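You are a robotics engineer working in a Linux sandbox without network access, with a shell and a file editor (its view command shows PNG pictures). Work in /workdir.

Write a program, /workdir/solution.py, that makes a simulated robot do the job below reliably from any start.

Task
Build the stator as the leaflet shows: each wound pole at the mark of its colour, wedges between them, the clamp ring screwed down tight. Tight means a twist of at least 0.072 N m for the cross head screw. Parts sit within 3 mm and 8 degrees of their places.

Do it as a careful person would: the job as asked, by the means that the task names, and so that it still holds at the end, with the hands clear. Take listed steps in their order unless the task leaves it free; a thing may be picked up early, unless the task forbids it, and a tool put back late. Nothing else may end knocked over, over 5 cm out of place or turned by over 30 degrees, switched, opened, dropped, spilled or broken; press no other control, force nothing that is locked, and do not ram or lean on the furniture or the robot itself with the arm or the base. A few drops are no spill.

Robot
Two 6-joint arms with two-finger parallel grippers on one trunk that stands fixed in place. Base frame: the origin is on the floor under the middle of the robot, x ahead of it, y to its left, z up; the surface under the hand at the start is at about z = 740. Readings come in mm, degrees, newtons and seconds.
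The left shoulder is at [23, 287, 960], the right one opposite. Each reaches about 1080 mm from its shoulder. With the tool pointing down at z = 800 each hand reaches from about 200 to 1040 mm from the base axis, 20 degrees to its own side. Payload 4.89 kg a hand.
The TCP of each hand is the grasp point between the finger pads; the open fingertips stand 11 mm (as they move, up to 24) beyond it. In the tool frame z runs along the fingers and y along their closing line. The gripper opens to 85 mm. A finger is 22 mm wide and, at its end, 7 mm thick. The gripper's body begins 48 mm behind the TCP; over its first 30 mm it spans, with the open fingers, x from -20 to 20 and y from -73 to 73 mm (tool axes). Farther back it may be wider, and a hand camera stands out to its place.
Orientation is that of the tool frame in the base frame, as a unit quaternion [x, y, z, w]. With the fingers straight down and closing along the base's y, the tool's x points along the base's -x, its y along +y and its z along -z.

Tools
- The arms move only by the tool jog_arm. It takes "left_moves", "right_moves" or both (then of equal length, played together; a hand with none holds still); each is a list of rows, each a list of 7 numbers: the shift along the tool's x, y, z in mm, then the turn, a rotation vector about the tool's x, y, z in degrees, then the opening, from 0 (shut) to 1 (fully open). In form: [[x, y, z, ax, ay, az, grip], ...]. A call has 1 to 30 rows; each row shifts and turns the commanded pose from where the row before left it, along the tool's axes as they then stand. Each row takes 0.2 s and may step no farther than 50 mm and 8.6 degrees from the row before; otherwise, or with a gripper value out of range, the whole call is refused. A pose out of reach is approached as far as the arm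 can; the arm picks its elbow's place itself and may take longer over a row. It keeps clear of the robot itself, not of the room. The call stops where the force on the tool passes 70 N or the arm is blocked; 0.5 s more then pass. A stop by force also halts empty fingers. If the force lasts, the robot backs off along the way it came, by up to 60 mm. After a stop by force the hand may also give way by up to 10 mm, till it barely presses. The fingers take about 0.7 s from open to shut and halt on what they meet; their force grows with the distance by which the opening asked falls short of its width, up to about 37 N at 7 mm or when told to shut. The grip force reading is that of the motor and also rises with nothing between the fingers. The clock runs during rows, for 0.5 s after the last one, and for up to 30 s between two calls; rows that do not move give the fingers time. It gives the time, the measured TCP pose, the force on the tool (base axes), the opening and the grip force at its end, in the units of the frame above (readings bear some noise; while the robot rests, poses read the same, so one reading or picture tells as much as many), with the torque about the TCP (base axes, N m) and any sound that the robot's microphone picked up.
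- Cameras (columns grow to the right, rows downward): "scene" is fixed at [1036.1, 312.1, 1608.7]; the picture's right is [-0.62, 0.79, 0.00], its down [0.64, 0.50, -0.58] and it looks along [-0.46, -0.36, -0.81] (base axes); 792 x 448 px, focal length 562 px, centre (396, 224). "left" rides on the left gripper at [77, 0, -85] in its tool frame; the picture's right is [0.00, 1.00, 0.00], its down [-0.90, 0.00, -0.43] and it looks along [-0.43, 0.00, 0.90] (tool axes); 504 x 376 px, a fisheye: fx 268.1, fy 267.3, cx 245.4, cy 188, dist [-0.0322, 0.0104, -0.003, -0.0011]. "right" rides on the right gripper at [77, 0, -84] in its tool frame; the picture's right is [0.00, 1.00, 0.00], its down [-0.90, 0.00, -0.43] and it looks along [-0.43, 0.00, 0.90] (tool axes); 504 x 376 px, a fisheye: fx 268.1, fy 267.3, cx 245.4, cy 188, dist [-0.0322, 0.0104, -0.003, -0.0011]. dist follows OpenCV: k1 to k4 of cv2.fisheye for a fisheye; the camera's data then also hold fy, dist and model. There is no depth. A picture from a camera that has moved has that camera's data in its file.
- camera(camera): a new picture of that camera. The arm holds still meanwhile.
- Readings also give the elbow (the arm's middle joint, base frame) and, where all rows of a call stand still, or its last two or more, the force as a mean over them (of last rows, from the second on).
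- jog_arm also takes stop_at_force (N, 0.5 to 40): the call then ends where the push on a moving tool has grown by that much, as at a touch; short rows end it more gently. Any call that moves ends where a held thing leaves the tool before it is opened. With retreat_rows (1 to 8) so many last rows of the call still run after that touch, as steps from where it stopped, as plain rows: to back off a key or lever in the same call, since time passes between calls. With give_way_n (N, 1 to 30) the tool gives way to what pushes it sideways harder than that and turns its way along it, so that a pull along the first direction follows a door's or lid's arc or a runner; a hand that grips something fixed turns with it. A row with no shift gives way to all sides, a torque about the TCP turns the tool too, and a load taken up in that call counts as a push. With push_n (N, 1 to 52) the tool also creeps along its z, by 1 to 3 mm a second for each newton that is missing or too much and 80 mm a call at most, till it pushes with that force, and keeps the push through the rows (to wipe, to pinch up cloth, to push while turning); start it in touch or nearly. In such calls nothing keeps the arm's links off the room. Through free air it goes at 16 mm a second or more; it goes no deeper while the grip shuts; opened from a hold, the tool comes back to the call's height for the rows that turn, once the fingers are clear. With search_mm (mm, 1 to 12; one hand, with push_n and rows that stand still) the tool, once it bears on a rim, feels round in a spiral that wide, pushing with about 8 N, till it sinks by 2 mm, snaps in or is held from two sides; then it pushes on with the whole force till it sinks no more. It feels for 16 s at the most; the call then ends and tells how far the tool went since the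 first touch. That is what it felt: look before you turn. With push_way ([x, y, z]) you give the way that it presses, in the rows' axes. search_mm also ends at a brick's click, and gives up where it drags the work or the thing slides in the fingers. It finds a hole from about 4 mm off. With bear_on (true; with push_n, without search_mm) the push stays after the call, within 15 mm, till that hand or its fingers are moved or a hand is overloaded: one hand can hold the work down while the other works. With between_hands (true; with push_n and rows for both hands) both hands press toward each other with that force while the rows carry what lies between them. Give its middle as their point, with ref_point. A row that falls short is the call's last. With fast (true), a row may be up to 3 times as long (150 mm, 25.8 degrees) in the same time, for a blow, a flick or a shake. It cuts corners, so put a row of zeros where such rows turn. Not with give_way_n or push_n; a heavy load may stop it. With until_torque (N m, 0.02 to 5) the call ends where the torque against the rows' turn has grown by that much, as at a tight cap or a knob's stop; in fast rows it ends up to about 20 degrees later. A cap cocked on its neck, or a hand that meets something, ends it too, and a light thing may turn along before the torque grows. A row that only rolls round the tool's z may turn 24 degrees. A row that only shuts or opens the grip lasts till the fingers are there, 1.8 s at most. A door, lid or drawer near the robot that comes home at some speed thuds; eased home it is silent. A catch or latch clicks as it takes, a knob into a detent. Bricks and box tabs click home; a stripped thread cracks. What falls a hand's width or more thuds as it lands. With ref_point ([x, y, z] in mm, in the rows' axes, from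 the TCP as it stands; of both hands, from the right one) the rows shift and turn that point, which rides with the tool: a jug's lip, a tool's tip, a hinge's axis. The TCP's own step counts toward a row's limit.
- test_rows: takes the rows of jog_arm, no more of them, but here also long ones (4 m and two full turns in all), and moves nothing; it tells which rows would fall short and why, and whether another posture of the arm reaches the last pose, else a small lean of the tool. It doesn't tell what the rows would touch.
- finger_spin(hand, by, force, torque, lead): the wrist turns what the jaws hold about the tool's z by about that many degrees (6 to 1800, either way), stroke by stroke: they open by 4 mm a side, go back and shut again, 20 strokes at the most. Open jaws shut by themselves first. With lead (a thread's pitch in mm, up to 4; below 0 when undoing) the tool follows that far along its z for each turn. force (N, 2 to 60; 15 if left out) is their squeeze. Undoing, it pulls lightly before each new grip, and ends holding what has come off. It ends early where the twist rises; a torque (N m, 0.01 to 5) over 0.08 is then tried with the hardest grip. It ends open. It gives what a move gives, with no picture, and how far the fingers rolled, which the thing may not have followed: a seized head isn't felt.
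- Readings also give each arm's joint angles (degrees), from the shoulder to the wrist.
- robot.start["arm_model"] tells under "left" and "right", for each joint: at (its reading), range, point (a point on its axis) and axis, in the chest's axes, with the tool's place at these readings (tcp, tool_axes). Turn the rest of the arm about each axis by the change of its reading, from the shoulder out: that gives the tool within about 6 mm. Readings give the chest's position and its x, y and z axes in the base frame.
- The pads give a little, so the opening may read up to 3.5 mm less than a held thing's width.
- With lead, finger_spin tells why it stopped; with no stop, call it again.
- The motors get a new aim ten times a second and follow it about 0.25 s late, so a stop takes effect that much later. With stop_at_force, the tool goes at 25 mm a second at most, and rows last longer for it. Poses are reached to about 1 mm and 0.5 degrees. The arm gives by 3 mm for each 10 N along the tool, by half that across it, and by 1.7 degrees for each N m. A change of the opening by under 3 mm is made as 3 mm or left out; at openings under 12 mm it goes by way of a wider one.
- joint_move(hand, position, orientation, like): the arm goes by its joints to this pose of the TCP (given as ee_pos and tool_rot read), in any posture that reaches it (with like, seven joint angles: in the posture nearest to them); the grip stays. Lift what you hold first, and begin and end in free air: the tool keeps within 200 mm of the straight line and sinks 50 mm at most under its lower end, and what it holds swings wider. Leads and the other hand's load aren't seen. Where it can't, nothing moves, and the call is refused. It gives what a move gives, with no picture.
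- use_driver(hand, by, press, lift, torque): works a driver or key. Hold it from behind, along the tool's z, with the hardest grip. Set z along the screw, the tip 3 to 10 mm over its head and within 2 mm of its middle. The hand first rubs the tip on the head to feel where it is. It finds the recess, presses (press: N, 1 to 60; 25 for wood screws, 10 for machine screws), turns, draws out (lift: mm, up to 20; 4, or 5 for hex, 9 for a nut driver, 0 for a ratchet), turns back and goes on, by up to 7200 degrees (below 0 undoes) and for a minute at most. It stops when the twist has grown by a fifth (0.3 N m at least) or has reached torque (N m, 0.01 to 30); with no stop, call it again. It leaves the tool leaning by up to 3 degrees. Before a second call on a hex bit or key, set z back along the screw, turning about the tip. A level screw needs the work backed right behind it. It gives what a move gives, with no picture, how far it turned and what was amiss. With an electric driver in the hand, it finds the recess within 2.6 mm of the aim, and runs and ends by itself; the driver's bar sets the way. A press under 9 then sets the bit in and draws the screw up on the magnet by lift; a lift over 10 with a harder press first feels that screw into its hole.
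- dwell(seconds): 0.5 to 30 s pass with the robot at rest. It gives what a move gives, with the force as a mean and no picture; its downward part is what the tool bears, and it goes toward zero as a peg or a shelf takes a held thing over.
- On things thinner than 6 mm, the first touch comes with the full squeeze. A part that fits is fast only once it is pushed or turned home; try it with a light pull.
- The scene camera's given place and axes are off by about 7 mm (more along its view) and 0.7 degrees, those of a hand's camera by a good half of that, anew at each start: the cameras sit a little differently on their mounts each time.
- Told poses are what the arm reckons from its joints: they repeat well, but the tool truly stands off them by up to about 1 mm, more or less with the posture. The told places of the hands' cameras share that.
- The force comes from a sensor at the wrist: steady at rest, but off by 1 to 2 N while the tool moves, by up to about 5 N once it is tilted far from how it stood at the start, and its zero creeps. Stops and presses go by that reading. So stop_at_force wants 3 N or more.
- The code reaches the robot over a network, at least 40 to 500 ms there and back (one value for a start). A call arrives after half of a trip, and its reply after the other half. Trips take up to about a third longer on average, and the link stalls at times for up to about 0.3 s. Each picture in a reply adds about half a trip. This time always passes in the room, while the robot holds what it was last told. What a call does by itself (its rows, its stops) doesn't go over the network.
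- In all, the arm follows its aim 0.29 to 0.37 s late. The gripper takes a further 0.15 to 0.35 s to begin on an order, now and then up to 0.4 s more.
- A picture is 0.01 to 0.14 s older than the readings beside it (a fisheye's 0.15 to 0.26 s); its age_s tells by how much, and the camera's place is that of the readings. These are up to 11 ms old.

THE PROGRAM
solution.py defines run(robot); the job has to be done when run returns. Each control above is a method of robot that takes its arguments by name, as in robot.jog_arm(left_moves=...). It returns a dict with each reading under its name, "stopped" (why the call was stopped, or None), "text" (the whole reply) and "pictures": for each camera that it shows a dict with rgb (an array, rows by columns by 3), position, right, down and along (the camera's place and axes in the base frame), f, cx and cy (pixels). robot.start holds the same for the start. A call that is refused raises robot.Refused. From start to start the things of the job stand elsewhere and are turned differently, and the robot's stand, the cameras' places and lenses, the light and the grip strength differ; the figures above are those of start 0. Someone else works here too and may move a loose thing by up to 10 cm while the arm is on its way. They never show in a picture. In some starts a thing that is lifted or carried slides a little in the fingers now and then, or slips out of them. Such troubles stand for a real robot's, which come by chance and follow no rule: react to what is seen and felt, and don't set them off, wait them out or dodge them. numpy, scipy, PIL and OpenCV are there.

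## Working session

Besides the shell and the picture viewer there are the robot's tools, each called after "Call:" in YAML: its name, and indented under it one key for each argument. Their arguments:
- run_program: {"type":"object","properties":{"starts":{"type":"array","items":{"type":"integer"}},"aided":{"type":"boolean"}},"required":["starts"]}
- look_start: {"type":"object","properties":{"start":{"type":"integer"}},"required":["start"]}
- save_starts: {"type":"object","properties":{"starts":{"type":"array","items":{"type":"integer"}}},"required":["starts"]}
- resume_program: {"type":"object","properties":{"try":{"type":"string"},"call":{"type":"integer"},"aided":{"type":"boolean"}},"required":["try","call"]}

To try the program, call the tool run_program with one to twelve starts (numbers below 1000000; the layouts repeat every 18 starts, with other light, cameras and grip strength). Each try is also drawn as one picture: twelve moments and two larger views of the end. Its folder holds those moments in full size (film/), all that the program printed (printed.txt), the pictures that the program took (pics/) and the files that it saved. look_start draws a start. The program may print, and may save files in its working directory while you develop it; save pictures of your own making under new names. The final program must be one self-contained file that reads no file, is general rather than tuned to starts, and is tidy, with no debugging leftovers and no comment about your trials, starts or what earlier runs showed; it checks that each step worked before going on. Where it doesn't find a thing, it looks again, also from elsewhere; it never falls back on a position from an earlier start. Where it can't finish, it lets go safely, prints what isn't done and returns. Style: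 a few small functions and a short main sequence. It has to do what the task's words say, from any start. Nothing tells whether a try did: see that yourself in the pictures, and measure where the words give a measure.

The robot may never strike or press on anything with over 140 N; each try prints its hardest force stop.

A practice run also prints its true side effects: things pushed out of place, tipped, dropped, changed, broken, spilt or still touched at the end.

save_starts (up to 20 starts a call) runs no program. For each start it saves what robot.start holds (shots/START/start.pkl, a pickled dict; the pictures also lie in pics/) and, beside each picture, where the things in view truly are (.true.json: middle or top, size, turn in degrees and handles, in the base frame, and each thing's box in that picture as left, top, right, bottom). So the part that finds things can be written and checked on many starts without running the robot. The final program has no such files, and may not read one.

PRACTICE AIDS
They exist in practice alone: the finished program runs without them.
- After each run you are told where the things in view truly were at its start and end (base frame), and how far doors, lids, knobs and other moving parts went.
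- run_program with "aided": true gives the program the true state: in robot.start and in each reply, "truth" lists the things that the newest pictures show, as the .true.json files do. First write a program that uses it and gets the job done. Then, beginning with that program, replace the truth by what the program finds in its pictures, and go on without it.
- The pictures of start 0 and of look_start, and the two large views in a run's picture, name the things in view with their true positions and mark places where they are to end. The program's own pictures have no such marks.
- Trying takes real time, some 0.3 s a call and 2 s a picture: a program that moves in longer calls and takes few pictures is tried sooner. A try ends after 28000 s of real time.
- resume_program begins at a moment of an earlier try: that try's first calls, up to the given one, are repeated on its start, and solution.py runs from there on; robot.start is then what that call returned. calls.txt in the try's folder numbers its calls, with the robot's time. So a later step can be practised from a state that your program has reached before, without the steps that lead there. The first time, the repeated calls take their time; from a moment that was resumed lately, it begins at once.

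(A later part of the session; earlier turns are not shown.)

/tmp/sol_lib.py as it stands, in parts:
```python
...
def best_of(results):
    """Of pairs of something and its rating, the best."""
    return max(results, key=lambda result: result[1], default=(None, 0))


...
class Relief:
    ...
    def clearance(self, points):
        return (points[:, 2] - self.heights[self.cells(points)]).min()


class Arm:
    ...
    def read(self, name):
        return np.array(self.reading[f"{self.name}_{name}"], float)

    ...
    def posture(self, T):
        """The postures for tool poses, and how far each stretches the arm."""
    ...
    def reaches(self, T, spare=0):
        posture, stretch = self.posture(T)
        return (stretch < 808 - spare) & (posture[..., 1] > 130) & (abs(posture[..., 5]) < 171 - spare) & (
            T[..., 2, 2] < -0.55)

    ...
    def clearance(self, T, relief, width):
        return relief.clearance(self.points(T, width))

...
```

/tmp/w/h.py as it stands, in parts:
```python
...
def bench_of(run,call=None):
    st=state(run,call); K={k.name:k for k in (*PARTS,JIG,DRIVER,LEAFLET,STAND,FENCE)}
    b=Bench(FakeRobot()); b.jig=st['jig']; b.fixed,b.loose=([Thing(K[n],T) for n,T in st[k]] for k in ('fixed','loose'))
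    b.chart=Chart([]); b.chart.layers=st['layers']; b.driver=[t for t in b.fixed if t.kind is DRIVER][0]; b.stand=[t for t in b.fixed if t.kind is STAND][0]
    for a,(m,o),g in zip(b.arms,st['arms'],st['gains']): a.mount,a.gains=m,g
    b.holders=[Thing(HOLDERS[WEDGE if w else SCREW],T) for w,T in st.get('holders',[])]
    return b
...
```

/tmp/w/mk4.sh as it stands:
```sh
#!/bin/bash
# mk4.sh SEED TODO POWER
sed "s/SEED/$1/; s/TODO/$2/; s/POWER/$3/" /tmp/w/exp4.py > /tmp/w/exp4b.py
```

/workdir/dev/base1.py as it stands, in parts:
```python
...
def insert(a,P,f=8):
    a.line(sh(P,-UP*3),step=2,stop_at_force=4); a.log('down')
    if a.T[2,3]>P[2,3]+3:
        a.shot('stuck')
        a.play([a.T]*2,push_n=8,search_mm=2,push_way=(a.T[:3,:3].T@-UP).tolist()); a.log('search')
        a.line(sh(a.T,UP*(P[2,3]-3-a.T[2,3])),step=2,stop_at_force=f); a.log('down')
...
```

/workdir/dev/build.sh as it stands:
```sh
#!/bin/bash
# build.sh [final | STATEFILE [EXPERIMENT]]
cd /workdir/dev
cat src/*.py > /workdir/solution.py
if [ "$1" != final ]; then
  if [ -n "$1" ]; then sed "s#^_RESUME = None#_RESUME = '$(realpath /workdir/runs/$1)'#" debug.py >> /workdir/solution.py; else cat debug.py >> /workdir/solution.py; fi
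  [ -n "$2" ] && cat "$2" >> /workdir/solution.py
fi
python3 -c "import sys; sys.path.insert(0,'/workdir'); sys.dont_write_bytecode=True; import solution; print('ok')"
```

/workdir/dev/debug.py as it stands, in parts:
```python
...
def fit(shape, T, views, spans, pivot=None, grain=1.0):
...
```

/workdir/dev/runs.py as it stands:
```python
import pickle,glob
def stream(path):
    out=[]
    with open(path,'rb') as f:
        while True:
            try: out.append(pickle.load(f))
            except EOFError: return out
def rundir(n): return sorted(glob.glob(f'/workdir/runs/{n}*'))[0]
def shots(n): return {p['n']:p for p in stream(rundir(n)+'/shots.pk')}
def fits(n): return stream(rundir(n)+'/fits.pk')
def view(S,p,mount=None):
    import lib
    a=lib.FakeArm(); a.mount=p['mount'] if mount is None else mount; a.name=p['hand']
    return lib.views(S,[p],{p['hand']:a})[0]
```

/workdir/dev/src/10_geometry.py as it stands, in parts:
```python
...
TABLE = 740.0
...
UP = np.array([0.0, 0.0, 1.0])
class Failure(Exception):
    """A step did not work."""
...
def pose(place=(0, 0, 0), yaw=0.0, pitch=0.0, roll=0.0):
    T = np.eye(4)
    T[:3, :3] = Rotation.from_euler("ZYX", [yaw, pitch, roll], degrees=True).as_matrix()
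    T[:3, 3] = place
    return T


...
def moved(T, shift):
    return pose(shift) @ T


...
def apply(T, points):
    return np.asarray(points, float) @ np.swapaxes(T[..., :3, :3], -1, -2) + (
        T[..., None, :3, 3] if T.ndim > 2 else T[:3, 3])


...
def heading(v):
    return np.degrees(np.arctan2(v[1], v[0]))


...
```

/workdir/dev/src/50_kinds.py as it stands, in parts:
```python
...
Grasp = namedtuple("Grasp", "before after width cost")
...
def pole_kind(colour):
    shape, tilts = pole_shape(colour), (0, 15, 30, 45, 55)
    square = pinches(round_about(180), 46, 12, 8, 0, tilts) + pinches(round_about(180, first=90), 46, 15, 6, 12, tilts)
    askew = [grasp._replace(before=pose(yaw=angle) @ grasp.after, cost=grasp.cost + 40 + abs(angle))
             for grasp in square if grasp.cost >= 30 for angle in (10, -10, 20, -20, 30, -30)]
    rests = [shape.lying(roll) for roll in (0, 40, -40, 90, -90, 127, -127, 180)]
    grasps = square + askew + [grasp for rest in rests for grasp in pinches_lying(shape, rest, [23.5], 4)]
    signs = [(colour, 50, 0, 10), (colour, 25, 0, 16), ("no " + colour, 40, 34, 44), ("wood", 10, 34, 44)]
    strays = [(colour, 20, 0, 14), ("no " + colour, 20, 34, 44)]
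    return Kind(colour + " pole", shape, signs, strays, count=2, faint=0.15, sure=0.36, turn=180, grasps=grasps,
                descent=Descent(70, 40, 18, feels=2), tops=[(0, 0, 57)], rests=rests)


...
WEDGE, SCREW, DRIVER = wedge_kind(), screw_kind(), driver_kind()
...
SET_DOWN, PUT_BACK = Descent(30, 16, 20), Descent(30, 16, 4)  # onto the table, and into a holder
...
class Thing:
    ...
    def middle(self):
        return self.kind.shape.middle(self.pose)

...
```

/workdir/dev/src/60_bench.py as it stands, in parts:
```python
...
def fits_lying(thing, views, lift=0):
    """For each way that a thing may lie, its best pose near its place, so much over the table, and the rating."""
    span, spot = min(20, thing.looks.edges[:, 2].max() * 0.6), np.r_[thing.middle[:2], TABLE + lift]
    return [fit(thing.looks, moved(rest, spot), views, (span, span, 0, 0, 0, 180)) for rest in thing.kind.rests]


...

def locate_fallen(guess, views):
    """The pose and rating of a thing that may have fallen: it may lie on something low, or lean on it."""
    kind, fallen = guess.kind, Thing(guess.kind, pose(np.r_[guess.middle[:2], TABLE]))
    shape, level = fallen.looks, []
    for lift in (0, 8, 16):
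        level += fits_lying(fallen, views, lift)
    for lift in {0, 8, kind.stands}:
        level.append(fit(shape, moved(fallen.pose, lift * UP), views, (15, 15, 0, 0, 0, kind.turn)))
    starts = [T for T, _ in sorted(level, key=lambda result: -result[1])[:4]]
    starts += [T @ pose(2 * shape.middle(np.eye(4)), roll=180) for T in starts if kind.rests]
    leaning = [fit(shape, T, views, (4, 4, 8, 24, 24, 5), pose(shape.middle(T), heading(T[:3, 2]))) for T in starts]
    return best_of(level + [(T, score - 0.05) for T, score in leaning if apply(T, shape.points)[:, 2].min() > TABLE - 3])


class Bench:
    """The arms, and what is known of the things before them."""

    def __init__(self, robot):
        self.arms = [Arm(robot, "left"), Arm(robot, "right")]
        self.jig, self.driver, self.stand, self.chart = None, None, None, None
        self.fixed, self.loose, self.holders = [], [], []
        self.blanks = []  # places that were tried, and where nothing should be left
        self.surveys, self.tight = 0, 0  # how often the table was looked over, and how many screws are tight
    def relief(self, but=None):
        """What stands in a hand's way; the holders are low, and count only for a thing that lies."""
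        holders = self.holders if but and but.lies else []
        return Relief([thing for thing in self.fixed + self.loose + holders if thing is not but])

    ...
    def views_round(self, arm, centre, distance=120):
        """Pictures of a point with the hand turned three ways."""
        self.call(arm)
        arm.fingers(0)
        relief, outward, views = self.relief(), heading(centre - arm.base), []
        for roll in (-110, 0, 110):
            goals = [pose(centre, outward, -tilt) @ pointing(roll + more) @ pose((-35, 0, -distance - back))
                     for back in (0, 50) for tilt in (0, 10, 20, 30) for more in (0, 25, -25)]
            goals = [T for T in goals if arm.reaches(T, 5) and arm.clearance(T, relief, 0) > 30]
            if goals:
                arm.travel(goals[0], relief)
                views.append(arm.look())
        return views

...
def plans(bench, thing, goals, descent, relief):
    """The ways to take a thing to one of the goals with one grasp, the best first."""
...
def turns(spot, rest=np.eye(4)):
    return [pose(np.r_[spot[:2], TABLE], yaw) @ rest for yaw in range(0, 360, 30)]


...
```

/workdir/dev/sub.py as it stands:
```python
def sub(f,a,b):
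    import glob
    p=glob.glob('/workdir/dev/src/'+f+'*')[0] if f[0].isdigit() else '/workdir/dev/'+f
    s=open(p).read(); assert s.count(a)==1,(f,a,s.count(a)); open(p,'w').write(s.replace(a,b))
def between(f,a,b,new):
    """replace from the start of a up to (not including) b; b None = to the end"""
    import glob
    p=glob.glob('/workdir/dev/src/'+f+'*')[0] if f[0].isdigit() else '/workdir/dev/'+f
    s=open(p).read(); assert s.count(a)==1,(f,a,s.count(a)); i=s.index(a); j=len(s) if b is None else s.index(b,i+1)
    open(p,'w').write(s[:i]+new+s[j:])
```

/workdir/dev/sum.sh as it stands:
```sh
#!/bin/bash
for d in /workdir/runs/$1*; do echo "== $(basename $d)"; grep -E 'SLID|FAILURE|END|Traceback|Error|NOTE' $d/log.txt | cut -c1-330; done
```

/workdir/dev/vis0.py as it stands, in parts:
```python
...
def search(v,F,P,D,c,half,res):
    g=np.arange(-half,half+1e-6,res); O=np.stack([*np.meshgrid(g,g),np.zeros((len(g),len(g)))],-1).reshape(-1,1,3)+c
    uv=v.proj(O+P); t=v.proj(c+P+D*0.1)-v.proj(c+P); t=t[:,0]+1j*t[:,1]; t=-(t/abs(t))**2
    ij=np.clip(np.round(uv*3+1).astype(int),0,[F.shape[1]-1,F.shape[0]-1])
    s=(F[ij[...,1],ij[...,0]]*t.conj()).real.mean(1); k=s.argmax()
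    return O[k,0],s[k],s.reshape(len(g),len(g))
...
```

```bash
cd /workdir; ls runs | head -60; grep -il 'lean\|short' runs/*/printed.txt | head; ls /tmp/*.py | head -100
```

```text
002_start4
003_start1
004_start1
005_start1
006_start1
007_start1
008_start1
009_start1
010_start1
011_start1
012_start1
013_start1
014_start1
015_start1
016_start1
017_start1
018_start0
018_start1
018_start10
018_start11
018_start2
018_start3
018_start4
018_start5
018_start6
018_start7
018_start8
018_start9
019_start12
019_start13
019_start14
019_start15
019_start16
019_start17
020_start1
021_start1
021_start4
022_start1
023_start1
024_start1
025_start1
026_start2
026_start5
027_start0
027_start10
027_start11
027_start12
027_start13
027_start14
027_start15
027_start3
027_start6
027_start7
027_start8
027_start9
028_start13
028_start14
028_start15
028_start2
028_start6
runs/003_start1/printed.txt
runs/004_start1/printed.txt
runs/017_start1/printed.txt
/tmp/a1.py
/tmp/a10.py
/tmp/a11.py
/tmp/a12.py
/tmp/a13.py
/tmp/a14.py
/tmp/a15.py
/tmp/a2.py
/tmp/a3.py
/tmp/a4.py
/tmp/a5.py
/tmp/a6.py
/tmp/a7.py
/tmp/a8.py
/tmp/a9.py
/tmp/b1.py
/tmp/b10.py
/tmp/b11.py
/tmp/b12.py
/tmp/b2.py
/tmp/b3.py
/tmp/b4.py
/tmp/b5.py
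/tmp/b6.py
/tmp/b7.py
/tmp/b8.py
/tmp/b9.py
/tmp/c1.py
/tmp/c2.py
/tmp/c3.py
/tmp/c4.py
/tmp/c5.py
/tmp/c6.py
/tmp/col.py
/tmp/d1.py
/tmp/d2.py
/tmp/data2.py
/tmp/e.py
/tmp/e0.py
/tmp/e1.py
/tmp/e2.py
/tmp/e3.py
/tmp/e4.py
/tmp/e5.py
/tmp/e6.py
/tmp/e7.py
/tmp/e8.py
/tmp/exp1.py
/tmp/exp2.py
/tmp/exp3.py
/tmp/exp3b.py
/tmp/m.py
/tmp/o.py
/tmp/p1.py
/tmp/p2.py
/tmp/p3.py
/tmp/p4.py
/tmp/p5.py
/tmp/p6.py
/tmp/r1.py
/tmp/r2.py
/tmp/r3.py
/tmp/r4.py
/tmp/r5.py
/tmp/r6.py
/tmp/s1.py
/tmp/s10.py
/tmp/s2.py
/tmp/s3.py
/tmp/s4.py
/tmp/s5.py
/tmp/s6.py
/tmp/s7.py
/tmp/s8.py
/tmp/s9.py
/tmp/skip.py
/tmp/sol_lib.py
/tmp/t.py
/tmp/t1.py
/tmp/t2.py
/tmp/t3.py
/tmp/t4.py
/tmp/t5.py
/tmp/t5m.py
/tmp/t6.py
/tmp/t7.py
/tmp/w1.py
/tmp/w2.py
/tmp/w3.py
/tmp/w4.py
/tmp/w5.py
/tmp/w6.py
/tmp/w7.py
/tmp/w8.py
/tmp/w9.py
```

```bash
cd /workdir; cat > /tmp/w/r1.py <<'E'
from h import *
b=bench_of('045_start5001',226)
p=[t for t in b.loose if 'blue' in t.kind.name][0]
rel=b.relief(but=p)
for x,y in [(1000,-157),(1024,-157),(1050,-140),(1075,-140),(1100,-140),(1020,0),(1040,0),(1060,0),(1080,0)]:
    row=''
    for yaw in range(0,180,6):
        p.pose=pose((x,y,740),yaw)
        pl=next(plans(b,p,turns(np.array([600,0,0])),SET_DOWN,rel),None)
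        row+='#' if pl else '.'
    print(x,y,row)
p.pose=pose((1024,-157,740),-139)
arm=b.arms[1]
for g in p.kind.grasps[:36]:
    T=p.pose@g.before; po,st=arm.posture(T)
    if st<850: print(g.cost,np.round(po),round(float(st)),arm.reaches(T,3),round(float(arm.clearance(T,rel,g.width+16)),1))
E
cd /tmp/w; OMP_NUM_THREADS=1 python3 r1.py
```

```text
1000 -157 #..#############..############
1024 -157 ....#.####.####....#.####.####
1050 -140 #####.##############.#########
1075 -140 #..#....#.#..#.#..#....#.#..#.
1100 -140 ..............................
1020 0 ##############################
1040 0 ##############################
1060 0 ..............................
1080 0 ..............................
30 [ 14. 844. 813. -15. -26. -60.] 845 False 39.1
45 [ 17. 832. 811. -22. -40. -58.] 832 False 46.4
55 [ 19. 829. 809. -28. -49. -55.] 831 False 38.6
70 [ 14. 844. 813. -15. -26. 120.] 845 False 39.1
85 [ 17. 832. 811. -22. -40. 122.] 832 False 46.4
95 [ 19. 829. 809. -28. -49. 125.] 831 False 46.3
27 [  5. 835. 812. -12.   9.  35.] 838 False -89.2
42 [  3. 785. 813. -24.  18.  34.] 786 True -118.8
57 [  1. 748. 811. -37.  27.  31.] 749 True -145.5
67 [ -1. 734. 809. -47.  33.  27.] 738 True -167.9
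67 [   5.  835.  812.  -12.    9. -145.] 838 False -81.1
82 [   3.  785.  813.  -24.   18. -146.] 786 True -102.8
97 [   1.  748.  811.  -37.   27. -149.] 749 True -129.2
107 [  -1.  734.  809.  -47.   33. -153.] 738 True -165.1
```

```bash
cd /workdir; sed -n 268,297p runs/045_start5000/log.txt | cut -c1-250; grep -i 'lean\|short' runs/003_start1/printed.txt runs/004_start1/printed.txt runs/017_start1/printed.txt | cut -c1-400 | head -20
```

```text
[187 427s] PLAN blue pole [1050.0, -137.0, 740.0] ('right', 115, [610.0, -338.0, 740.0], [13.0, 792.0, 811.0, -42.0, -19.0, -20.0])
[188 444s]   mv fingers/jog r 1  [349.7, -399.2, 1150.8] F [-0.1, 0.7, -0.4] Mz -0.02 w 27.9  
[189 449s]   mv travel/jog r 21  [1005.4, -125.1, 932.8] F [-0.8, -0.7, -1.2] Mz 0.06 w 27.9  
[190 451s]   mv travel/jog r 2  [1005.2, -125.0, 846.6] F [-1.0, -0.4, -0.6] Mz 0.05 w 27.9  
[191 451s] FIT bring/approach blue pole pic [31] 0.38->0.47 d [-1.6, -0.7, 0.0, 0.0, 0.0, -1.6] at [1048.8, -137.7, 740.0] -76 | true blue woun d[1.8, -0.9, -1.5] yaw -76.0 tilt 0 z [740.0, 797.0]
[191 451s] PLAN blue pole [1049.0, -138.0, 740.0] ('right', 115, [610.0, -338.0, 740.0], [13.0, 792.0, 811.0, -41.0, -20.0, -22.0])
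[192 453s]   mv take/jog r 1  [1020.0, -130.5, 828.2] F [-0.8, -0.3, -1.2] Mz 0.03 w 27.9  
[193 456s]   mv take/jog r 9 {'stop_at_force': 5} [1038.2, -134.1, 811.4] F [-1.5, -0.6, -0.8] Mz 0.08 w 27.9  
[194 458s]   mv settle/jog r 1  [1037.7, -135.0, 810.6] F [-0.9, -0.7, -0.6] Mz 0.08 w 27.9  
[195 459s]   mv fingers/jog r 1  [1037.7, -134.8, 811.0] F [-0.9, -0.6, -0.3] Mz 0.07 w 12.0  
[196 461s]   mv take/jog r 3  [1037.6, -135.0, 835.0] F [-1.4, -0.2, -2.7] Mz 0.01 w 12.0  
[197 462s]   mv travel/jog r 1  [1037.7, -135.1, 841.5] F [-0.6, -1.0, -3.6] Mz 0.07 w 12.0  
[198 466s]   mv travel/jog r 12  [610.3, -325.1, 840.8] F [-0.7, -0.3, -2.3] Mz 0.05 w 12.0  
[199 466s] FIT see_held/see_held blue pole pic [32] 0.33->0.45 d [2.8, 0.6, 0.0, 0.0, 0.0, 0.0] at [611.0, -339.2, 769.8] 180 | true blue woun d[0.4, -2.7, -1.3] yaw -179.0 tilt 2 z [769.0, 827.0]
[199 466s] FIT see_held/see_held blue pole pic [32] 0.37->0.47 d [-0.0, 0.0, 0.6, -0.0, -5.0, 0.0] at [611.0, -341.6, 770.4] 180 | true blue woun d[0.4, -3.0, -1.8] yaw -179.0 tilt 2 z [769.0, 827.0]
[199 466s] FIT see_held/see_held blue pole pic [32] 0.37->0.49 d [3.3, 0.0, 0.7, -0.0, 1.1, 0.0] at [611.0, -338.5, 770.5] 180 | true blue woun d[0.4, -2.8, -2.0] yaw -179.0 tilt 2 z [769.0, 827.0]
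[200 468s]   mv set_in/jog r 1  [609.5, -323.4, 831.2] F [-0.6, -0.2, -2.7] Mz 0.03 w 12.0  
[201 471s]   mv lower/jog r 12 {'stop_at_force': 4} [610.0, -323.4, 811.3] F [0.7, -0.6, -0.4] Mz -0.01 w 12.0 stopped in row 12 (right hand): the force on the tool changed by as much as was asked; the commanded pose now  
[202 473s]   mv fingers/jog r 1  [609.2, -322.9, 811.4] F [0.1, -0.8, -0.6] Mz -0.03 w 19.6  
[203 474s]   mv release/jog r 1  [609.1, -323.3, 836.6] F [-0.1, 0.0, -1.6] Mz -0.03 w 19.6  
[204 476s]   mv release/jog r 2  [609.1, -305.8, 854.1] F [-0.6, -0.7, -0.9] Mz 0.02 w 19.6  
[204 476s] STATE blue pole
[204 476s] PLAN blue pole [610.0, -338.0, 740.0] ('right', 0, [689.0, -129.0, 750.0], [-5.0, 440.0, 810.0, -0.0, -0.0, -85.0])
[204 476s] PLAN blue pole [610.0, -338.0, 740.0] ('right', 0, [689.0, -129.0, 750.0], [-5.0, 440.0, 810.0, -0.0, -0.0, -85.0])
[205 477s]   mv fingers/jog r 1  [609.5, -305.1, 853.9] F [-0.5, -0.2, -1.3] Mz 0.02 w 27.6  
[206 478s]   mv travel/jog r 1  [609.8, -304.9, 861.0] F [-0.3, -1.2, -0.8] Mz -0.02 w 27.6  
[207 481s]   mv travel/jog r 7  [610.1, -338.4, 860.5] F [-1.2, -0.1, 0.3] Mz -0.02 w 27.6  
[208 481s] FIT bring/approach blue pole pic [33] 0.35->0.46 d [0.3, -2.2, 0.0, 0.0, 0.0, 0.5] at [610.6, -340.3, 740.0] -180 | true blue woun d[0.7, 0.3, -1.5] yaw -179.0 tilt 0 z [740.0, 797.0]
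[208 481s] PLAN blue pole [611.0, -340.0, 740.0] ('right', 0, [689.0, -129.0, 750.0], [-6.0, 440.0, 810.0, -0.0, -0.0, -84.0])
[209 484s]   mv take/jog r 2  [610.5, -340.4, 836.0] F [-0.3, -0.1, 0.3] Mz 0.0 w 27.6  
runs/003_start1/printed.txt:right hand would fall short: row 1 (row 1: joint 3 at its end (1 is at the shoulder); short by 337.0 mm and 0.0 degrees; no clear posture reaches the last pose from here)
runs/004_start1/printed.txt:right hand would fall short: row 1 (row 1: joint 3 at its end (1 is at the shoulder); short by 337.0 mm and 0.0 degrees; no clear posture reaches the last pose from here)
runs/017_start1/printed.txt:LEAN
```

```bash
cd /workdir; cat dev/sub.py; cat > /tmp/w/ed4.py <<'E'
import sys; sys.path.insert(0,'/workdir/dev')
from sub import *
sub('50','''    askew = [grasp._replace(before=pose(yaw=angle) @ grasp.after, cost=grasp.cost + 40 + abs(angle))
             for grasp in square if grasp.cost >= 30 for angle in (10, -10, 20, -20, 30, -30)]
''','''    askew = [Grasp(pose(yaw=angle) @ grasp.after, grasp.after, 15, grasp.cost + 40 + abs(angle))
             for grasp in square for angle in range(-48, 49, 6) if grasp.cost >= 30 and abs(angle) + 4 * grasp.width < 99]
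''')
E
python3 /tmp/w/ed4.py; dev/build.sh; cd /tmp/w; OMP_NUM_THREADS=1 python3 r1.py | head -9
```

```text
def sub(f,a,b):
    import glob
    p=glob.glob('/workdir/dev/src/'+f+'*')[0] if f[0].isdigit() else '/workdir/dev/'+f
    s=open(p).read(); assert s.count(a)==1,(f,a,s.count(a)); open(p,'w').write(s.replace(a,b))
def between(f,a,b,new):
    """replace from the start of a up to (not including) b; b None = to the end"""
    import glob
    p=glob.glob('/workdir/dev/src/'+f+'*')[0] if f[0].isdigit() else '/workdir/dev/'+f
    s=open(p).read(); assert s.count(a)==1,(f,a,s.count(a)); i=s.index(a); j=len(s) if b is None else s.index(b,i+1)
    open(p,'w').write(s[:i]+new+s[j:])
ok
1000 -157 ##############################
1024 -157 ##############################
1050 -140 ##############################
1075 -140 ##############################
1100 -140 ..............................
1020 0 ##############################
1040 0 ##############################
1060 0 ..............................
1080 0 ..............................
```

```bash
cd /workdir; cat > /tmp/w/ed5.py <<'E'
import sys; sys.path.insert(0,'/workdir/dev')
from sub import *
sub('50','''for angle in range(-48, 49, 6) if grasp.cost >= 30 and abs(angle) + 4 * grasp.width < 99]''','''if grasp.cost >= 30 for angle in range(-42, 43, 6)]''')
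between('60','def locate_fallen','class Bench','''def locate_fallen(guess, views):
    """The pose and rating of a thing that may have fallen: it may lie on something low, or lean on it."""
    kind, fallen = guess.kind, Thing(guess.kind, pose(np.r_[guess.middle[:2], TABLE]))
    shape = fallen.looks
    level = [result for lift in (0, 8, 16) for result in fits_lying(fallen, views, lift)]
    level += [fit(shape, moved(fallen.pose, lift * UP), views, (15, 15, 0, 0, 0, kind.turn)) for lift in {0, 8, kind.stands}]
    starts = [T for T, _ in sorted(level, key=lambda result: -result[1])[:4]]
    starts += [T @ pose(2 * shape.middle(np.eye(4)), roll=180) for T in starts if kind.rests]
    leaning = [fit(shape, T, views, (4, 4, 8, 24, 24, 5), pose(shape.middle(T), heading(T[:3, 2]))) for T in starts]
    fits = level + [(T, score - (0.1 if kind is SCREW else 0.05)) for T, score in leaning]
    lifts = [apply(T, shape.points)[:, 2].min() - TABLE for T, _ in fits]
    return best_of((T, score - 0.03 * (lift > 6)) for (T, score), lift in zip(fits, lifts) if lift > -3)


''')
sub('60','for tilt in (0, 10, 20, 30) for more','for tilt in (0, 10, 20, 30, 45) for more')
E
python3 /tmp/w/ed5.py; dev/build.sh; cd /tmp/w; OMP_NUM_THREADS=1 python3 r1.py | head -9; cd /workdir; dev/sum.sh 045 | grep -v 'start5001' | grep -v 'blue pole is not\|no hand can' | head -60
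```

```text
ok
1000 -157 ##############################
1024 -157 ##############################
1050 -140 ##############################
1075 -140 ##############################
1100 -140 ..............................
1020 0 ##############################
1040 0 ##############################
1060 0 ..............................
1080 0 ..............................
== 045_start5000
[235 536s] NOTE seen slid wedge [0.1, 0.8, -2.5, -1.5, 0.0, -0.0]
[373 807s] FAILURE the clamp ring is not where it was
[412 914s] SLID clamp ring travel/jog tool [2.1, 0.6, 6.2] base [-0.0, -1.2, -6.5] tilt 0 -> 7 at [717.0, -160.0, 825.0] w 13.3
[912 2009s] END 327 MB
[92 211s] SLID red pole set_in/jog tool [-0.2, -0.0, 3.4] base [-0.0, -0.2, -3.4] tilt 0 -> 0 at [702.0, -164.0, 820.0] w 11.8
[157 347s] FAILURE the fingers did not get round the blue pole
[1145 4520s] FAILURE too many tries failed
[1147 4528s] END 319 MB
== 045_start5009
[910 1666s] END 305 MB
== 045_start5010
[164 341s] SLID blue pole travel/jog tool [70.6, 21.5, 86.0] base [-65.8, 3.5, -92.3] tilt 1 -> 90 at [732.0, 53.0, 756.0] w 0.0
[164 341s] FAILURE the blue pole slipped out of the fingers
[403 846s] FAILURE the clamp ring is not where it was
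[1239 2295s] END 305 MB
== 045_start5012
[1179 1953s] END 300 MB
== 045_start5013
[216 424s] SLID wedge travel/jog tool [1.2, -0.1, 2.4] base [-1.0, -0.7, -2.4] tilt 0 -> 0 at [885.0, -126.0, 845.0] w 13.9
[1258 2099s] END 289 MB
```

```bash
cd /workdir; cat > /tmp/w/stop.py <<'E'
_install3 = install
def install(bench, kind, seats):
    n = len(bench.fixed); _install3(bench, kind, seats)
    if len(bench.fixed) > n: raise Failure('experiment over')
E
dev/build.sh 045_start5001/state226.pkl /tmp/w/stop.py
```

```text
ok
```

Call:
resume_program:
  try: "045_start5001"
  call: 226
  aided: true

```text
start 5001: the program ran to its end; ended at 852 s after 94 calls; force stops 0; side effects: none; picture: runs/046_start5001/film.png
truly, at the start (base frame, mm): insulating disc middle [832.0, -225.0, 749.0], turned 164.0 degrees; red wound pole middle [817.0, -115.0, 768.0], turned -18.0 degrees; yellow wound pole middle [873.0, -123.0, 768.0], turned -105.0 degrees; blue wound pole middle [949.0, -129.0, 768.0], turned -137.0 degrees; red wound pole middle [806.0, -33.0, 768.0], turned -67.0 degrees; yellow wound pole middle [844.0, 37.0, 768.0], turned -20.0 degrees; blue wound pole middle [994.0, -58.0, 768.0], turned -92.0 degrees; slot wedge middle [500.0, -45.0, 771.0], turned -90.0 degrees; slot wedge middle [450.0, -45.0, 771.0], turned -90.0 degrees; slot wedge middle [400.0, -45.0, 771.0], turned -90.0 degrees; slot wedge middle [500.0, -95.0, 771.0], turned -90.0 degrees; slot wedge middle [450.0, -95.0, 771.0], turned -90.0 degrees; slot wedge middle [400.0, -95.0, 771.0], turned -90.0 degrees; clamp ring middle [452.0, -232.0, 745.0], turned -161.0 degrees; cross head screw middle [506.0, 25.0, 753.0], turned 180.0 degrees; cross head screw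 middle [470.0, 25.0, 753.0], turned 180.0 degrees
truly, at the end (base frame, mm): insulating disc middle [660.0, -165.0, 757.0], turned 165.0 degrees; red wound pole middle [702.0, -165.0, 778.0], turned 0.0 degrees; yellow wound pole middle [639.0, -201.0, 778.0], turned -119.0 degrees; blue wound pole middle [639.0, -128.0, 778.0], turned 120.0 degrees; red wound pole middle [617.0, -165.0, 778.0], turned 180.0 degrees; yellow wound pole middle [681.0, -128.0, 778.0], turned 60.0 degrees; blue wound pole middle [681.0, -202.0, 778.0], turned -60.0 degrees; slot wedge middle [500.0, -45.0, 771.0], turned -90.0 degrees; slot wedge middle [450.0, -45.0, 771.0], turned -90.0 degrees; slot wedge middle [400.0, -45.0, 771.0], turned -90.0 degrees; slot wedge middle [500.0, -95.0, 771.0], turned -90.0 degrees; slot wedge middle [450.0, -95.0, 771.0], turned -90.0 degrees; slot wedge middle [400.0, -95.0, 771.0], turned -90.0 degrees; clamp ring middle [452.0, -232.0, 745.0], turned -161.0 degrees; cross head screw middle [506.0, 25.0, 753.0], turned 180.0 degrees; cross head screw middle [470.0, 25.0, 753.0], turned 180.0 degrees
Looking again: the blue pole is not where it was.
Looking again: the blue pole slipped out of the fingers.
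Stopped, as experiment over. Not done: wedge (6 to put in), clamp ring (1 to put in), screw (3 to put in), screw (3 to tighten).
```

```bash
cd /workdir; grep -vE 'sightings|travel/jog' runs/046_start5001/log.txt | cut -c1-250 | head -90
```

```text
[226 0s] STATE blue pole
[226 0s] PLAN blue pole [1023.0, -158.0, 748.0] ('right', 107, [575.0, -17.0, 740.0], [17.0, 797.0, 817.0, -40.0, -42.0, -39.0])
[226 0s] PLAN blue pole [1023.0, -158.0, 748.0] ('right', 107, [575.0, -17.0, 740.0], [17.0, 797.0, 817.0, -40.0, -42.0, -39.0])
[227 550s]   mv fingers/jog r 1  [678.2, -200.9, 863.2] F [0.2, 0.8, -0.5] Mz -0.08 w 30.7  
[230 554s] FIT bring/approach blue pole pic [40] 0.08->0.26 d [-15.4, 14.4, 0.0, 0.0, 0.0, 109.0] at [1007.8, -143.9, 748.0] -30 | true blue woun d[15.0, -12.4, -9.5] yaw -139.0 tilt 0 z [740.0, 797.0]
[230 554s] FAILURE the blue pole is not where it was
[240 576s]   mv fingers/jog r 1  [351.3, -399.9, 1152.7] F [-0.8, 0.3, 0.2] Mz 0.04 w 0.0  
[247 591s] FIT locate/fits_lying blue pole pic [45, 46] 0.11->0.31 d [80.3, -2.4, 0.0, -0.0, 0.0, -179.3] at [668.8, -94.4, 757.4] 91 
[256 620s] FALLEN blue pole pics [47, 48, 49] guess [617.0, -99.0, 769.0] 0.27 [636.8, -90.7, 755.6] head -170.0 tilt 90.0  40s
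[259 655s] FALLEN blue pole pics [50] guess [1024.0, -156.0, 770.0] 0.61 [1024.4, -156.4, 769.5] head 0.0 tilt 0.0 | true blue woun d[0.7, 0.3, -1.5] yaw -139.0 tilt 0 z [740.0, 797.0] 17s
[259 655s] STATE blue pole
[259 655s] PLAN blue pole [1024.0, -156.0, 740.0] ('right', 97, [575.0, -17.0, 740.0], [16.0, 802.0, 811.0, -31.0, -34.0, -42.0])
[259 655s] PLAN blue pole [1024.0, -156.0, 740.0] ('right', 97, [575.0, -17.0, 740.0], [16.0, 802.0, 811.0, -31.0, -34.0, -42.0])
[260 678s]   mv fingers/jog r 1  [935.6, -143.7, 857.3] F [0.3, 0.6, 0.0] Mz -0.1 w 30.7  
[264 685s] FIT bring/approach blue pole pic [51] 0.45->0.54 d [-1.0, 1.5, 0.0, 0.0, 0.0, 1.3] at [1023.4, -154.9, 740.0] -137 | true blue woun d[1.6, -1.2, -1.5] yaw -139.0 tilt 0 z [740.0, 797.0]
[264 685s] PLAN blue pole [1023.0, -155.0, 740.0] ('right', 97, [575.0, -17.0, 740.0], [16.0, 799.0, 811.0, -32.0, -33.0, -41.0])
[265 688s]   mv take/jog r 1  [999.2, -138.5, 828.2] F [0.4, 0.3, 0.2] Mz -0.06 w 30.7  
[266 691s]   mv take/jog r 9 {'stop_at_force': 5} [1013.9, -147.9, 810.6] F [0.0, 0.3, 0.7] Mz -0.02 w 30.7  
[267 692s]   mv fingers/jog r 1  [1013.9, -147.8, 810.8] F [0.2, -0.2, 1.1] Mz -0.03 w 11.8  
[268 694s]   mv take/jog r 3  [1014.0, -148.2, 836.0] F [0.3, -0.3, -1.5] Mz -0.01 w 11.8  
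[271 699s] FIT see_held/see_held blue pole pic [52] 0.51->0.54 d [1.9, 0.0, 0.0, 0.0, 0.0, -0.0] at [576.8, -15.6, 770.4] -90 | true blue woun d[1.2, -0.2, -1.9] yaw -89.0 tilt 0 z [770.0, 827.0]
[271 699s] FIT see_held/see_held blue pole pic [52] 0.51->0.54 d [0.0, 0.0, -0.6, 0.0, -3.2, 0.0] at [578.2, -15.6, 769.9] -90 | true blue woun d[1.5, -0.2, -1.3] yaw -89.0 tilt 0 z [770.0, 827.0]
[271 699s] FIT see_held/see_held blue pole pic [52] 0.51->0.55 d [0.3, 0.0, -0.4, 0.0, -5.7, 0.0] at [580.9, -15.6, 770.2] -90 | true blue woun d[0.0, -0.2, -1.5] yaw -89.0 tilt 0 z [770.0, 827.0]
[272 701s] SLID blue pole set_in/jog tool [14.3, 1.4, 15.1] base [0.7, 1.3, -20.8] tilt 0 -> 0 at [577.0, -17.0, 768.0] w 0.0
[272 701s]   mv set_in/jog r 1  [561.4, -16.4, 830.7] F [0.7, 0.3, 0.4] Mz -0.08 w 0.0 stopped in row 1 (right hand): the held thing left the tool; the commanded pose is now the measured one 
[272 701s] FAILURE the blue pole slipped out of the fingers
[296 757s] FALLEN blue pole pics [59, 60, 61] guess [577.0, -14.0, 770.0] 0.51 [577.5, -15.2, 769.5] head 0.0 tilt 0.0 | true blue woun d[-0.6, -0.5, -1.5] yaw -90.0 tilt 0 z [740.0, 797.0] 40s
[296 757s] STATE blue pole
[296 757s] PLAN blue pole [578.0, -15.0, 740.0] ('right', 0, [639.0, -129.0, 750.0], [26.0, 543.0, 810.0, 0.0, 0.0, 154.0])
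[296 757s] PLAN blue pole [578.0, -15.0, 740.0] ('right', 0, [639.0, -129.0, 750.0], [26.0, 543.0, 810.0, 0.0, 0.0, 154.0])
[297 789s]   mv fingers/jog r 1  [547.1, 4.8, 889.2] F [0.6, 0.3, -0.2] Mz 0.01 w 28.1  
[300 792s] FIT bring/approach blue pole pic [62] 0.52->0.54 d [0.5, 0.3, 0.0, 0.0, 0.0, -1.3] at [578.0, -14.9, 740.0] -91 | true blue woun d[-1.0, -0.7, -1.5] yaw -90.0 tilt 0 z [740.0, 797.0]
[300 792s] PLAN blue pole [578.0, -15.0, 740.0] ('right', 0, [639.0, -129.0, 750.0], [26.0, 544.0, 810.0, 0.0, 0.0, 153.0])
[301 795s]   mv take/jog r 2  [578.0, -15.0, 835.2] F [-0.2, -0.1, 0.5] Mz 0.03 w 28.1  
[302 798s]   mv take/jog r 9 {'stop_at_force': 5} [578.2, -14.2, 810.7] F [0.0, 0.0, 0.6] Mz 0.04 w 28.1  
[303 799s]   mv settle/jog r 1  [578.0, -15.3, 810.6] F [-0.2, 0.2, 0.3] Mz 0.04 w 28.1  
[304 800s]   mv fingers/jog r 1  [577.8, -15.3, 810.4] F [-0.4, -0.2, 0.3] Mz 0.03 w 11.8  
[305 802s]   mv take/jog r 3  [577.9, -15.2, 835.4] F [0.1, 0.1, -2.0] Mz 0.01 w 11.8  
[308 808s] FIT see_held/see_held blue pole pic [63] 0.32->0.55 d [1.5, -0.6, -0.0, 0.0, 0.0, -0.0] at [641.0, -128.1, 820.1] 120 | true blue woun d[-0.3, -0.1, -1.6] yaw 120.0 tilt 0 z [820.0, 877.0]
[308 808s] FIT see_held/see_held blue pole pic [63] 0.45->0.54 d [-0.0, 0.0, 2.3, -0.0, -1.3, -0.0] at [640.7, -128.3, 822.4] 120 | true blue woun d[0.6, 0.4, -3.9] yaw 120.0 tilt 0 z [820.0, 877.0]
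[308 808s] FIT see_held/see_held blue pole pic [63] 0.45->0.55 d [0.8, 0.0, 1.2, 0.0, -0.7, 0.0] at [641.0, -128.2, 821.3] 120 | true blue woun d[0.1, 0.1, -2.8] yaw 120.0 tilt 0 z [820.0, 877.0]
[308 808s] FIT set_in/seeming_shift jig pic [63] 0.60->0.66 d [0.4, -0.7, 0.0, 0.0, 0.0, -0.0] at [660.5, -164.8, 740.0] 0 | true insulatin d[-0.5, -0.2, -11.0] yaw 164.0 tilt 0 z [748.0, 766.0]
[309 810s]   mv set_in/jog r 2  [638.2, -129.7, 864.5] F [-0.2, 0.3, -1.4] Mz 0.01 w 11.8  
[310 813s]   mv lower/jog r 24 {'stop_at_force': 4} [638.6, -129.7, 855.4] F [0.0, -0.1, -1.6] Mz 0.01 w 11.8 stopped in row 7 (right hand): the force on the tool changed by as much as was asked; the commanded pose now l 
[311 833s]   mv feel_down/jog r 3 {'push_n': 10, 'search_mm': 3} [638.2, -130.4, 820.5] F [4.5, 7.8, 5.7] Mz -0.07 w 11.8  {'the right tool went since the first touch': [-0.9, -0.9, 0.0]}
[312 835s]   mv fingers/jog r 1  [638.3, -130.4, 820.5] F [0.2, -0.1, 0.6] Mz 0.01 w 19.6  
[313 837s]   mv release/jog r 2  [635.7, -132.7, 842.0] F [0.2, 0.2, -0.2] Mz 0.02 w 19.6  
[314 838s]   mv release/jog r 2  [636.2, -132.9, 866.8] F [0.3, 0.0, -0.2] Mz 0.01 w 19.6  
[315 840s]   mv fingers/jog r 1  [636.4, -132.9, 866.9] F [0.0, -0.1, 0.2] Mz 0.01 w 0.0  
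[316 841s]   mv press_home/jog r 1  [638.3, -128.9, 853.4] F [-0.1, 0.2, 0.6] Mz 0.02 w 0.0  
[317 845s]   mv lower/jog r 15 {'stop_at_force': 4} [639.2, -128.9, 830.9] F [-0.3, 0.2, 1.6] Mz 0.03 w 0.0 stopped in row 15 (right hand): the force on the tool changed by as much as was asked; the commanded pose now  
[318 846s]   mv press_home/jog r 2  [638.9, -129.0, 860.8] F [-0.1, 0.1, -0.2] Mz 0.01 w 0.0  
[318 846s] SEAT blue pole ([-0.5, 0.5, -1.5], 0, [750.0, 807.0])
[318 846s] FAILURE experiment over
[320 852s] END 277 MB
```

```bash
cd /workdir; cat > /tmp/w/sl.py <<'E'
import glob,re,numpy as np
tot=0
for d in sorted(glob.glob('/workdir/runs/*')):
    try: L=open(d+'/log.txt').read().split('\n')
    except: continue
    last=None
    for i,l in enumerate(L):
        m=re.match(r'\[(\d+) (\d+)s\]   mv (\S+) (.) (\d+) .*?\[([-\d., ]+)\] F',l)
        if m and 'take' in m.group(3) and 'w 0.0' not in l: last=(int(m.group(1)),int(m.group(2)),np.array(eval(m.group(6))))
        if m and 'left the tool' in l and last:
            p=np.array(eval(m.group(6))); nm=[x for x in L[i:i+3] if 'FAILURE' in x]
            print(d[-14:],m.group(3),'calls',int(m.group(1))-last[0],'dt',int(m.group(2))-last[1],'dist',round(np.linalg.norm((p-last[2])[:2])),'at',np.round(p),re.search(r'row \d+',l).group(0),'/',m.group(5),nm and nm[0].split('FAILURE')[1][:22])
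E
python3 /tmp/w/sl.py
```

```text
uns/026_start2 set_in/travel calls 1 dt 1 dist 0 at [837. 118. 892.] row 2 / 2  the left arm was stop
ns/027_start13 set_in/travel calls 2 dt 3 dist 69 at [674. -18. 890.] row 5 / 13  the red pole slipped 
ns/027_start14 bring/take calls 1 dt 1 dist 1 at [741.  57. 836.] row 3 / 3  the red pole slipped 
ns/027_start14 set_in/travel calls 1 dt 2 dist 0 at [ 895. -159.  891.] row 2 / 2  the yellow pole slipp
uns/027_start9 bring/take calls 1 dt 2 dist 0 at [844.  42. 837.] row 3 / 3  the red pole slipped 
ns/028_start13 travel/jog calls 2 dt 4 dist 344 at [621.  92. 840.] row 10 / 10  the blue pole slipped
ns/028_start14 take/jog calls 3 dt 4 dist 1 at [793. -34. 836.] row 3 / 3  the red pole slipped 
ns/028_start14 travel/jog calls 2 dt 3 dist 181 at [ 882. -228.  840.] row 4 / 11  the blue pole slipped
uns/028_start6 travel/jog calls 2 dt 4 dist 108 at [780. 117. 892.] row 7 / 20  the blue pole slipped
uns/028_start9 travel/jog calls 2 dt 4 dist 86 at [824.  22. 893.] row 8 / 18  the blue pole slipped
/031_start1023 travel/jog calls 2 dt 2 dist 147 at [603. -35. 857.] row 5 / 8  the screw slipped out
/036_start1023 travel/jog calls 2 dt 5 dist 102 at [ 845. -211.  797.] row 12 / 19  the wedge slipped out
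/036_start1023 travel/jog calls 2 dt 3 dist 128 at [758. -62. 795.] row 4 / 7  the wedge slipped out
/043_start2006 travel/jog calls 2 dt 2 dist 36 at [ 765. -271.  889.] row 4 / 16  the wedge slipped out
/043_start3002 travel/jog calls 1 dt 2 dist 1 at [986.  34. 892.] row 2 / 2  the blue pole slipped
/043_start3033 travel/jog calls 2 dt 3 dist 35 at [851.  10. 894.] row 5 / 11  the red pole slipped 
/043_start3033 travel/jog calls 1 dt 1 dist 1 at [841. 263. 974.] row 5 / 5  the blue pole slipped
/043_start3034 travel/jog calls 2 dt 2 dist 105 at [ 734. -150.  833.] row 3 / 5  the disc slipped out 
/043_start3034 travel/jog calls 389 dt 736 dist 13 at [ 955. -173. 1013.] row 17 / 17  the driver slipped ou
/044_start4034 take/jog calls 4 dt 5 dist 1 at [ 740. -186.  788.] row 3 / 3  the wedge slipped out
/044_start4034 take/jog calls 3 dt 4 dist 0 at [ 737. -189.  788.] row 3 / 3  the wedge slipped out
/044_start4034 take/jog calls 3 dt 4 dist 0 at [671.  95. 789.] row 3 / 3  the wedge slipped out
/044_start4034 take/jog calls 0 dt 0 dist 0 at [ 736. -189.  788.] row 3 / 3  the wedge slipped out
/044_start4034 take/jog calls 3 dt 4 dist 1 at [ 735. -189.  788.] row 3 / 3  the wedge slipped out
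/044_start4034 take/jog calls 4 dt 6 dist 2 at [ 734. -188.  787.] row 3 / 3  the wedge slipped out
/044_start4034 take/jog calls 4 dt 5 dist 1 at [ 734. -188.  788.] row 3 / 3  the wedge slipped out
/044_start4034 take/jog calls 4 dt 5 dist 1 at [ 734. -189.  788.] row 3 / 3  the wedge slipped out
/044_start4034 take/jog calls 4 dt 6 dist 1 at [670.  94. 790.] row 3 / 3  the wedge slipped out
/044_start4034 take/jog calls 3 dt 4 dist 0 at [ 734. -186.  788.] row 3 / 3  the wedge slipped out
/044_start4037 travel/jog calls 1 dt 1 dist 1 at [725.  36. 899.] row 3 / 3  the red pole slipped 
/044_start4037 take/jog calls 2 dt 3 dist 0 at [ 441. -175.  794.] row 3 / 3  the clamp ring slippe
/045_start5010 travel/jog calls 2 dt 4 dist 176 at [801.  52. 892.] row 11 / 20  the blue pole slipped
/046_start5001 set_in/jog calls 4 dt 7 dist 471 at [561. -16. 831.] row 1 / 1  the blue pole slipped
```

```bash
cd /workdir; for r in 5009 5012 5013 5000 5010; do echo $r; grep STATE runs/045_start$r/log.txt | tr '\n' ' ' | sed 's/STATE //g; s/ [0-9]*s\]//g'; echo; done; /tmp/w/mk4.sh 2 "{'wedge':3,'screw':2}" 1; s=$(grep 'STATE wedge' runs/045_start5009/log.txt | head -1 | sed 's/\[//; s/ .*//'); echo $s; dev/build.sh 045_start5009/state$s.pkl /tmp/w/exp4b.py
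```

```text
5009
[36 disc [59 red pole [81 red pole [101 yellow pole [123 yellow pole [146 blue pole [168 blue pole [189 blue pole [211 wedge [236 wedge [256 wedge [278 wedge [300 wedge [320 wedge [340 clamp ring [363 screw [383 screw [403 screw [423 driver 
5012
[36 disc [65 red pole [85 red pole [105 yellow pole [126 yellow pole [145 yellow pole [167 blue pole [192 blue pole [213 wedge [237 wedge [260 wedge [280 wedge [300 wedge [321 wedge [341 clamp ring [362 screw [389 screw [415 screw [437 driver 
5013
[36 disc [62 red pole [84 red pole [109 yellow pole [132 yellow pole [154 blue pole [179 blue pole [204 wedge [226 wedge [246 wedge [266 wedge [288 wedge [309 wedge [334 clamp ring [355 screw [378 screw [400 screw [422 driver 
5000
[36 disc [56 red pole [77 red pole [98 yellow pole [119 yellow pole [141 blue pole [164 blue pole [187 blue pole [204 blue pole [224 wedge [252 wedge [272 wedge [295 wedge [315 wedge [335 wedge [369 clamp ring [399 clamp ring [422 screw [442 screw [464 screw [485 driver 
5010
[36 disc [58 red pole [81 red pole [103 yellow pole [124 yellow pole [153 blue pole [201 blue pole [224 blue pole [246 wedge [271 wedge [291 wedge [317 wedge [340 wedge [363 wedge [399 clamp ring [429 clamp ring [450 screw [471 screw [492 screw [512 driver 
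211
ok
```

Call:
resume_program:
  try: "045_start5009"
  call: 211
  aided: true

```text
start 5009: the program ran to its end; ended at 2410 s after 855 calls; force stops 0; side effects: none; picture: runs/047_start5009/film.png
truly, at the start (base frame, mm): insulating disc middle [881.0, -196.0, 749.0], turned -129.0 degrees; red wound pole middle [840.0, -71.0, 768.0], turned -74.0 degrees; yellow wound pole middle [918.0, -78.0, 768.0], turned -109.0 degrees; blue wound pole middle [1020.0, -71.0, 768.0], turned -93.0 degrees; red wound pole middle [790.0, 53.0, 768.0], turned -5.0 degrees; yellow wound pole middle [905.0, 65.0, 768.0], turned -83.0 degrees; blue wound pole middle [981.0, 22.0, 768.0], turned -100.0 degrees; slot wedge middle [550.0, 5.0, 771.0], turned -90.0 degrees; slot wedge middle [500.0, 5.0, 771.0], turned -90.0 degrees; slot wedge middle [450.0, 5.0, 771.0], turned -90.0 degrees; slot wedge middle [550.0, -45.0, 771.0], turned -90.0 degrees; slot wedge middle [500.0, -45.0, 771.0], turned -90.0 degrees; slot wedge middle [450.0, -45.0, 771.0], turned -90.0 degrees; clamp ring middle [501.0, -207.0, 745.0], turned -120.0 degrees; cross head screw middle [520.0, 75.0, 753.0], turned 180.0 degrees; cross head screw middle [484.0, 75.0, 753.0], turned 180.0 degrees
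truly, at the end (base frame, mm): insulating disc middle [710.0, -115.0, 757.0], turned -130.0 degrees; red wound pole middle [668.0, -115.0, 778.0], turned 179.0 degrees; yellow wound pole middle [731.0, -78.0, 778.0], turned 60.0 degrees; blue wound pole middle [689.0, -79.0, 778.0], turned 120.0 degrees; red wound pole middle [752.0, -115.0, 778.0], turned 1.0 degrees; yellow wound pole middle [689.0, -152.0, 778.0], turned -120.0 degrees; blue wound pole middle [732.0, -152.0, 778.0], turned -60.0 degrees; slot wedge middle [748.0, -137.0, 777.0], turned -30.0 degrees; slot wedge middle [710.0, -70.0, 777.0], turned 90.0 degrees; slot wedge middle [672.0, -94.0, 777.0], turned 150.0 degrees; slot wedge middle [748.0, -93.0, 777.0], turned 31.0 degrees; slot wedge middle [672.0, -137.0, 777.0], turned -150.0 degrees; slot wedge middle [710.0, -159.0, 777.0], turned -88.0 degrees; clamp ring middle [717.0, -110.0, 793.0], turned -60.0 degrees; cross head screw middle [644.0, -77.0, 794.0], turned 179.0 degrees; cross head screw middle [708.0, -191.0, 794.0], turned 147.0 degrees
Looking again: dropped on purpose.
Looking again: dropped on purpose.
Looking again: dropped on purpose.
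Looking again: the fingers did not get round the wedge.
Looking again: a wedge was not found.
Looking again: dropped on purpose.
Looking again: dropped on purpose.
The stator is built and its screws are tight.
```

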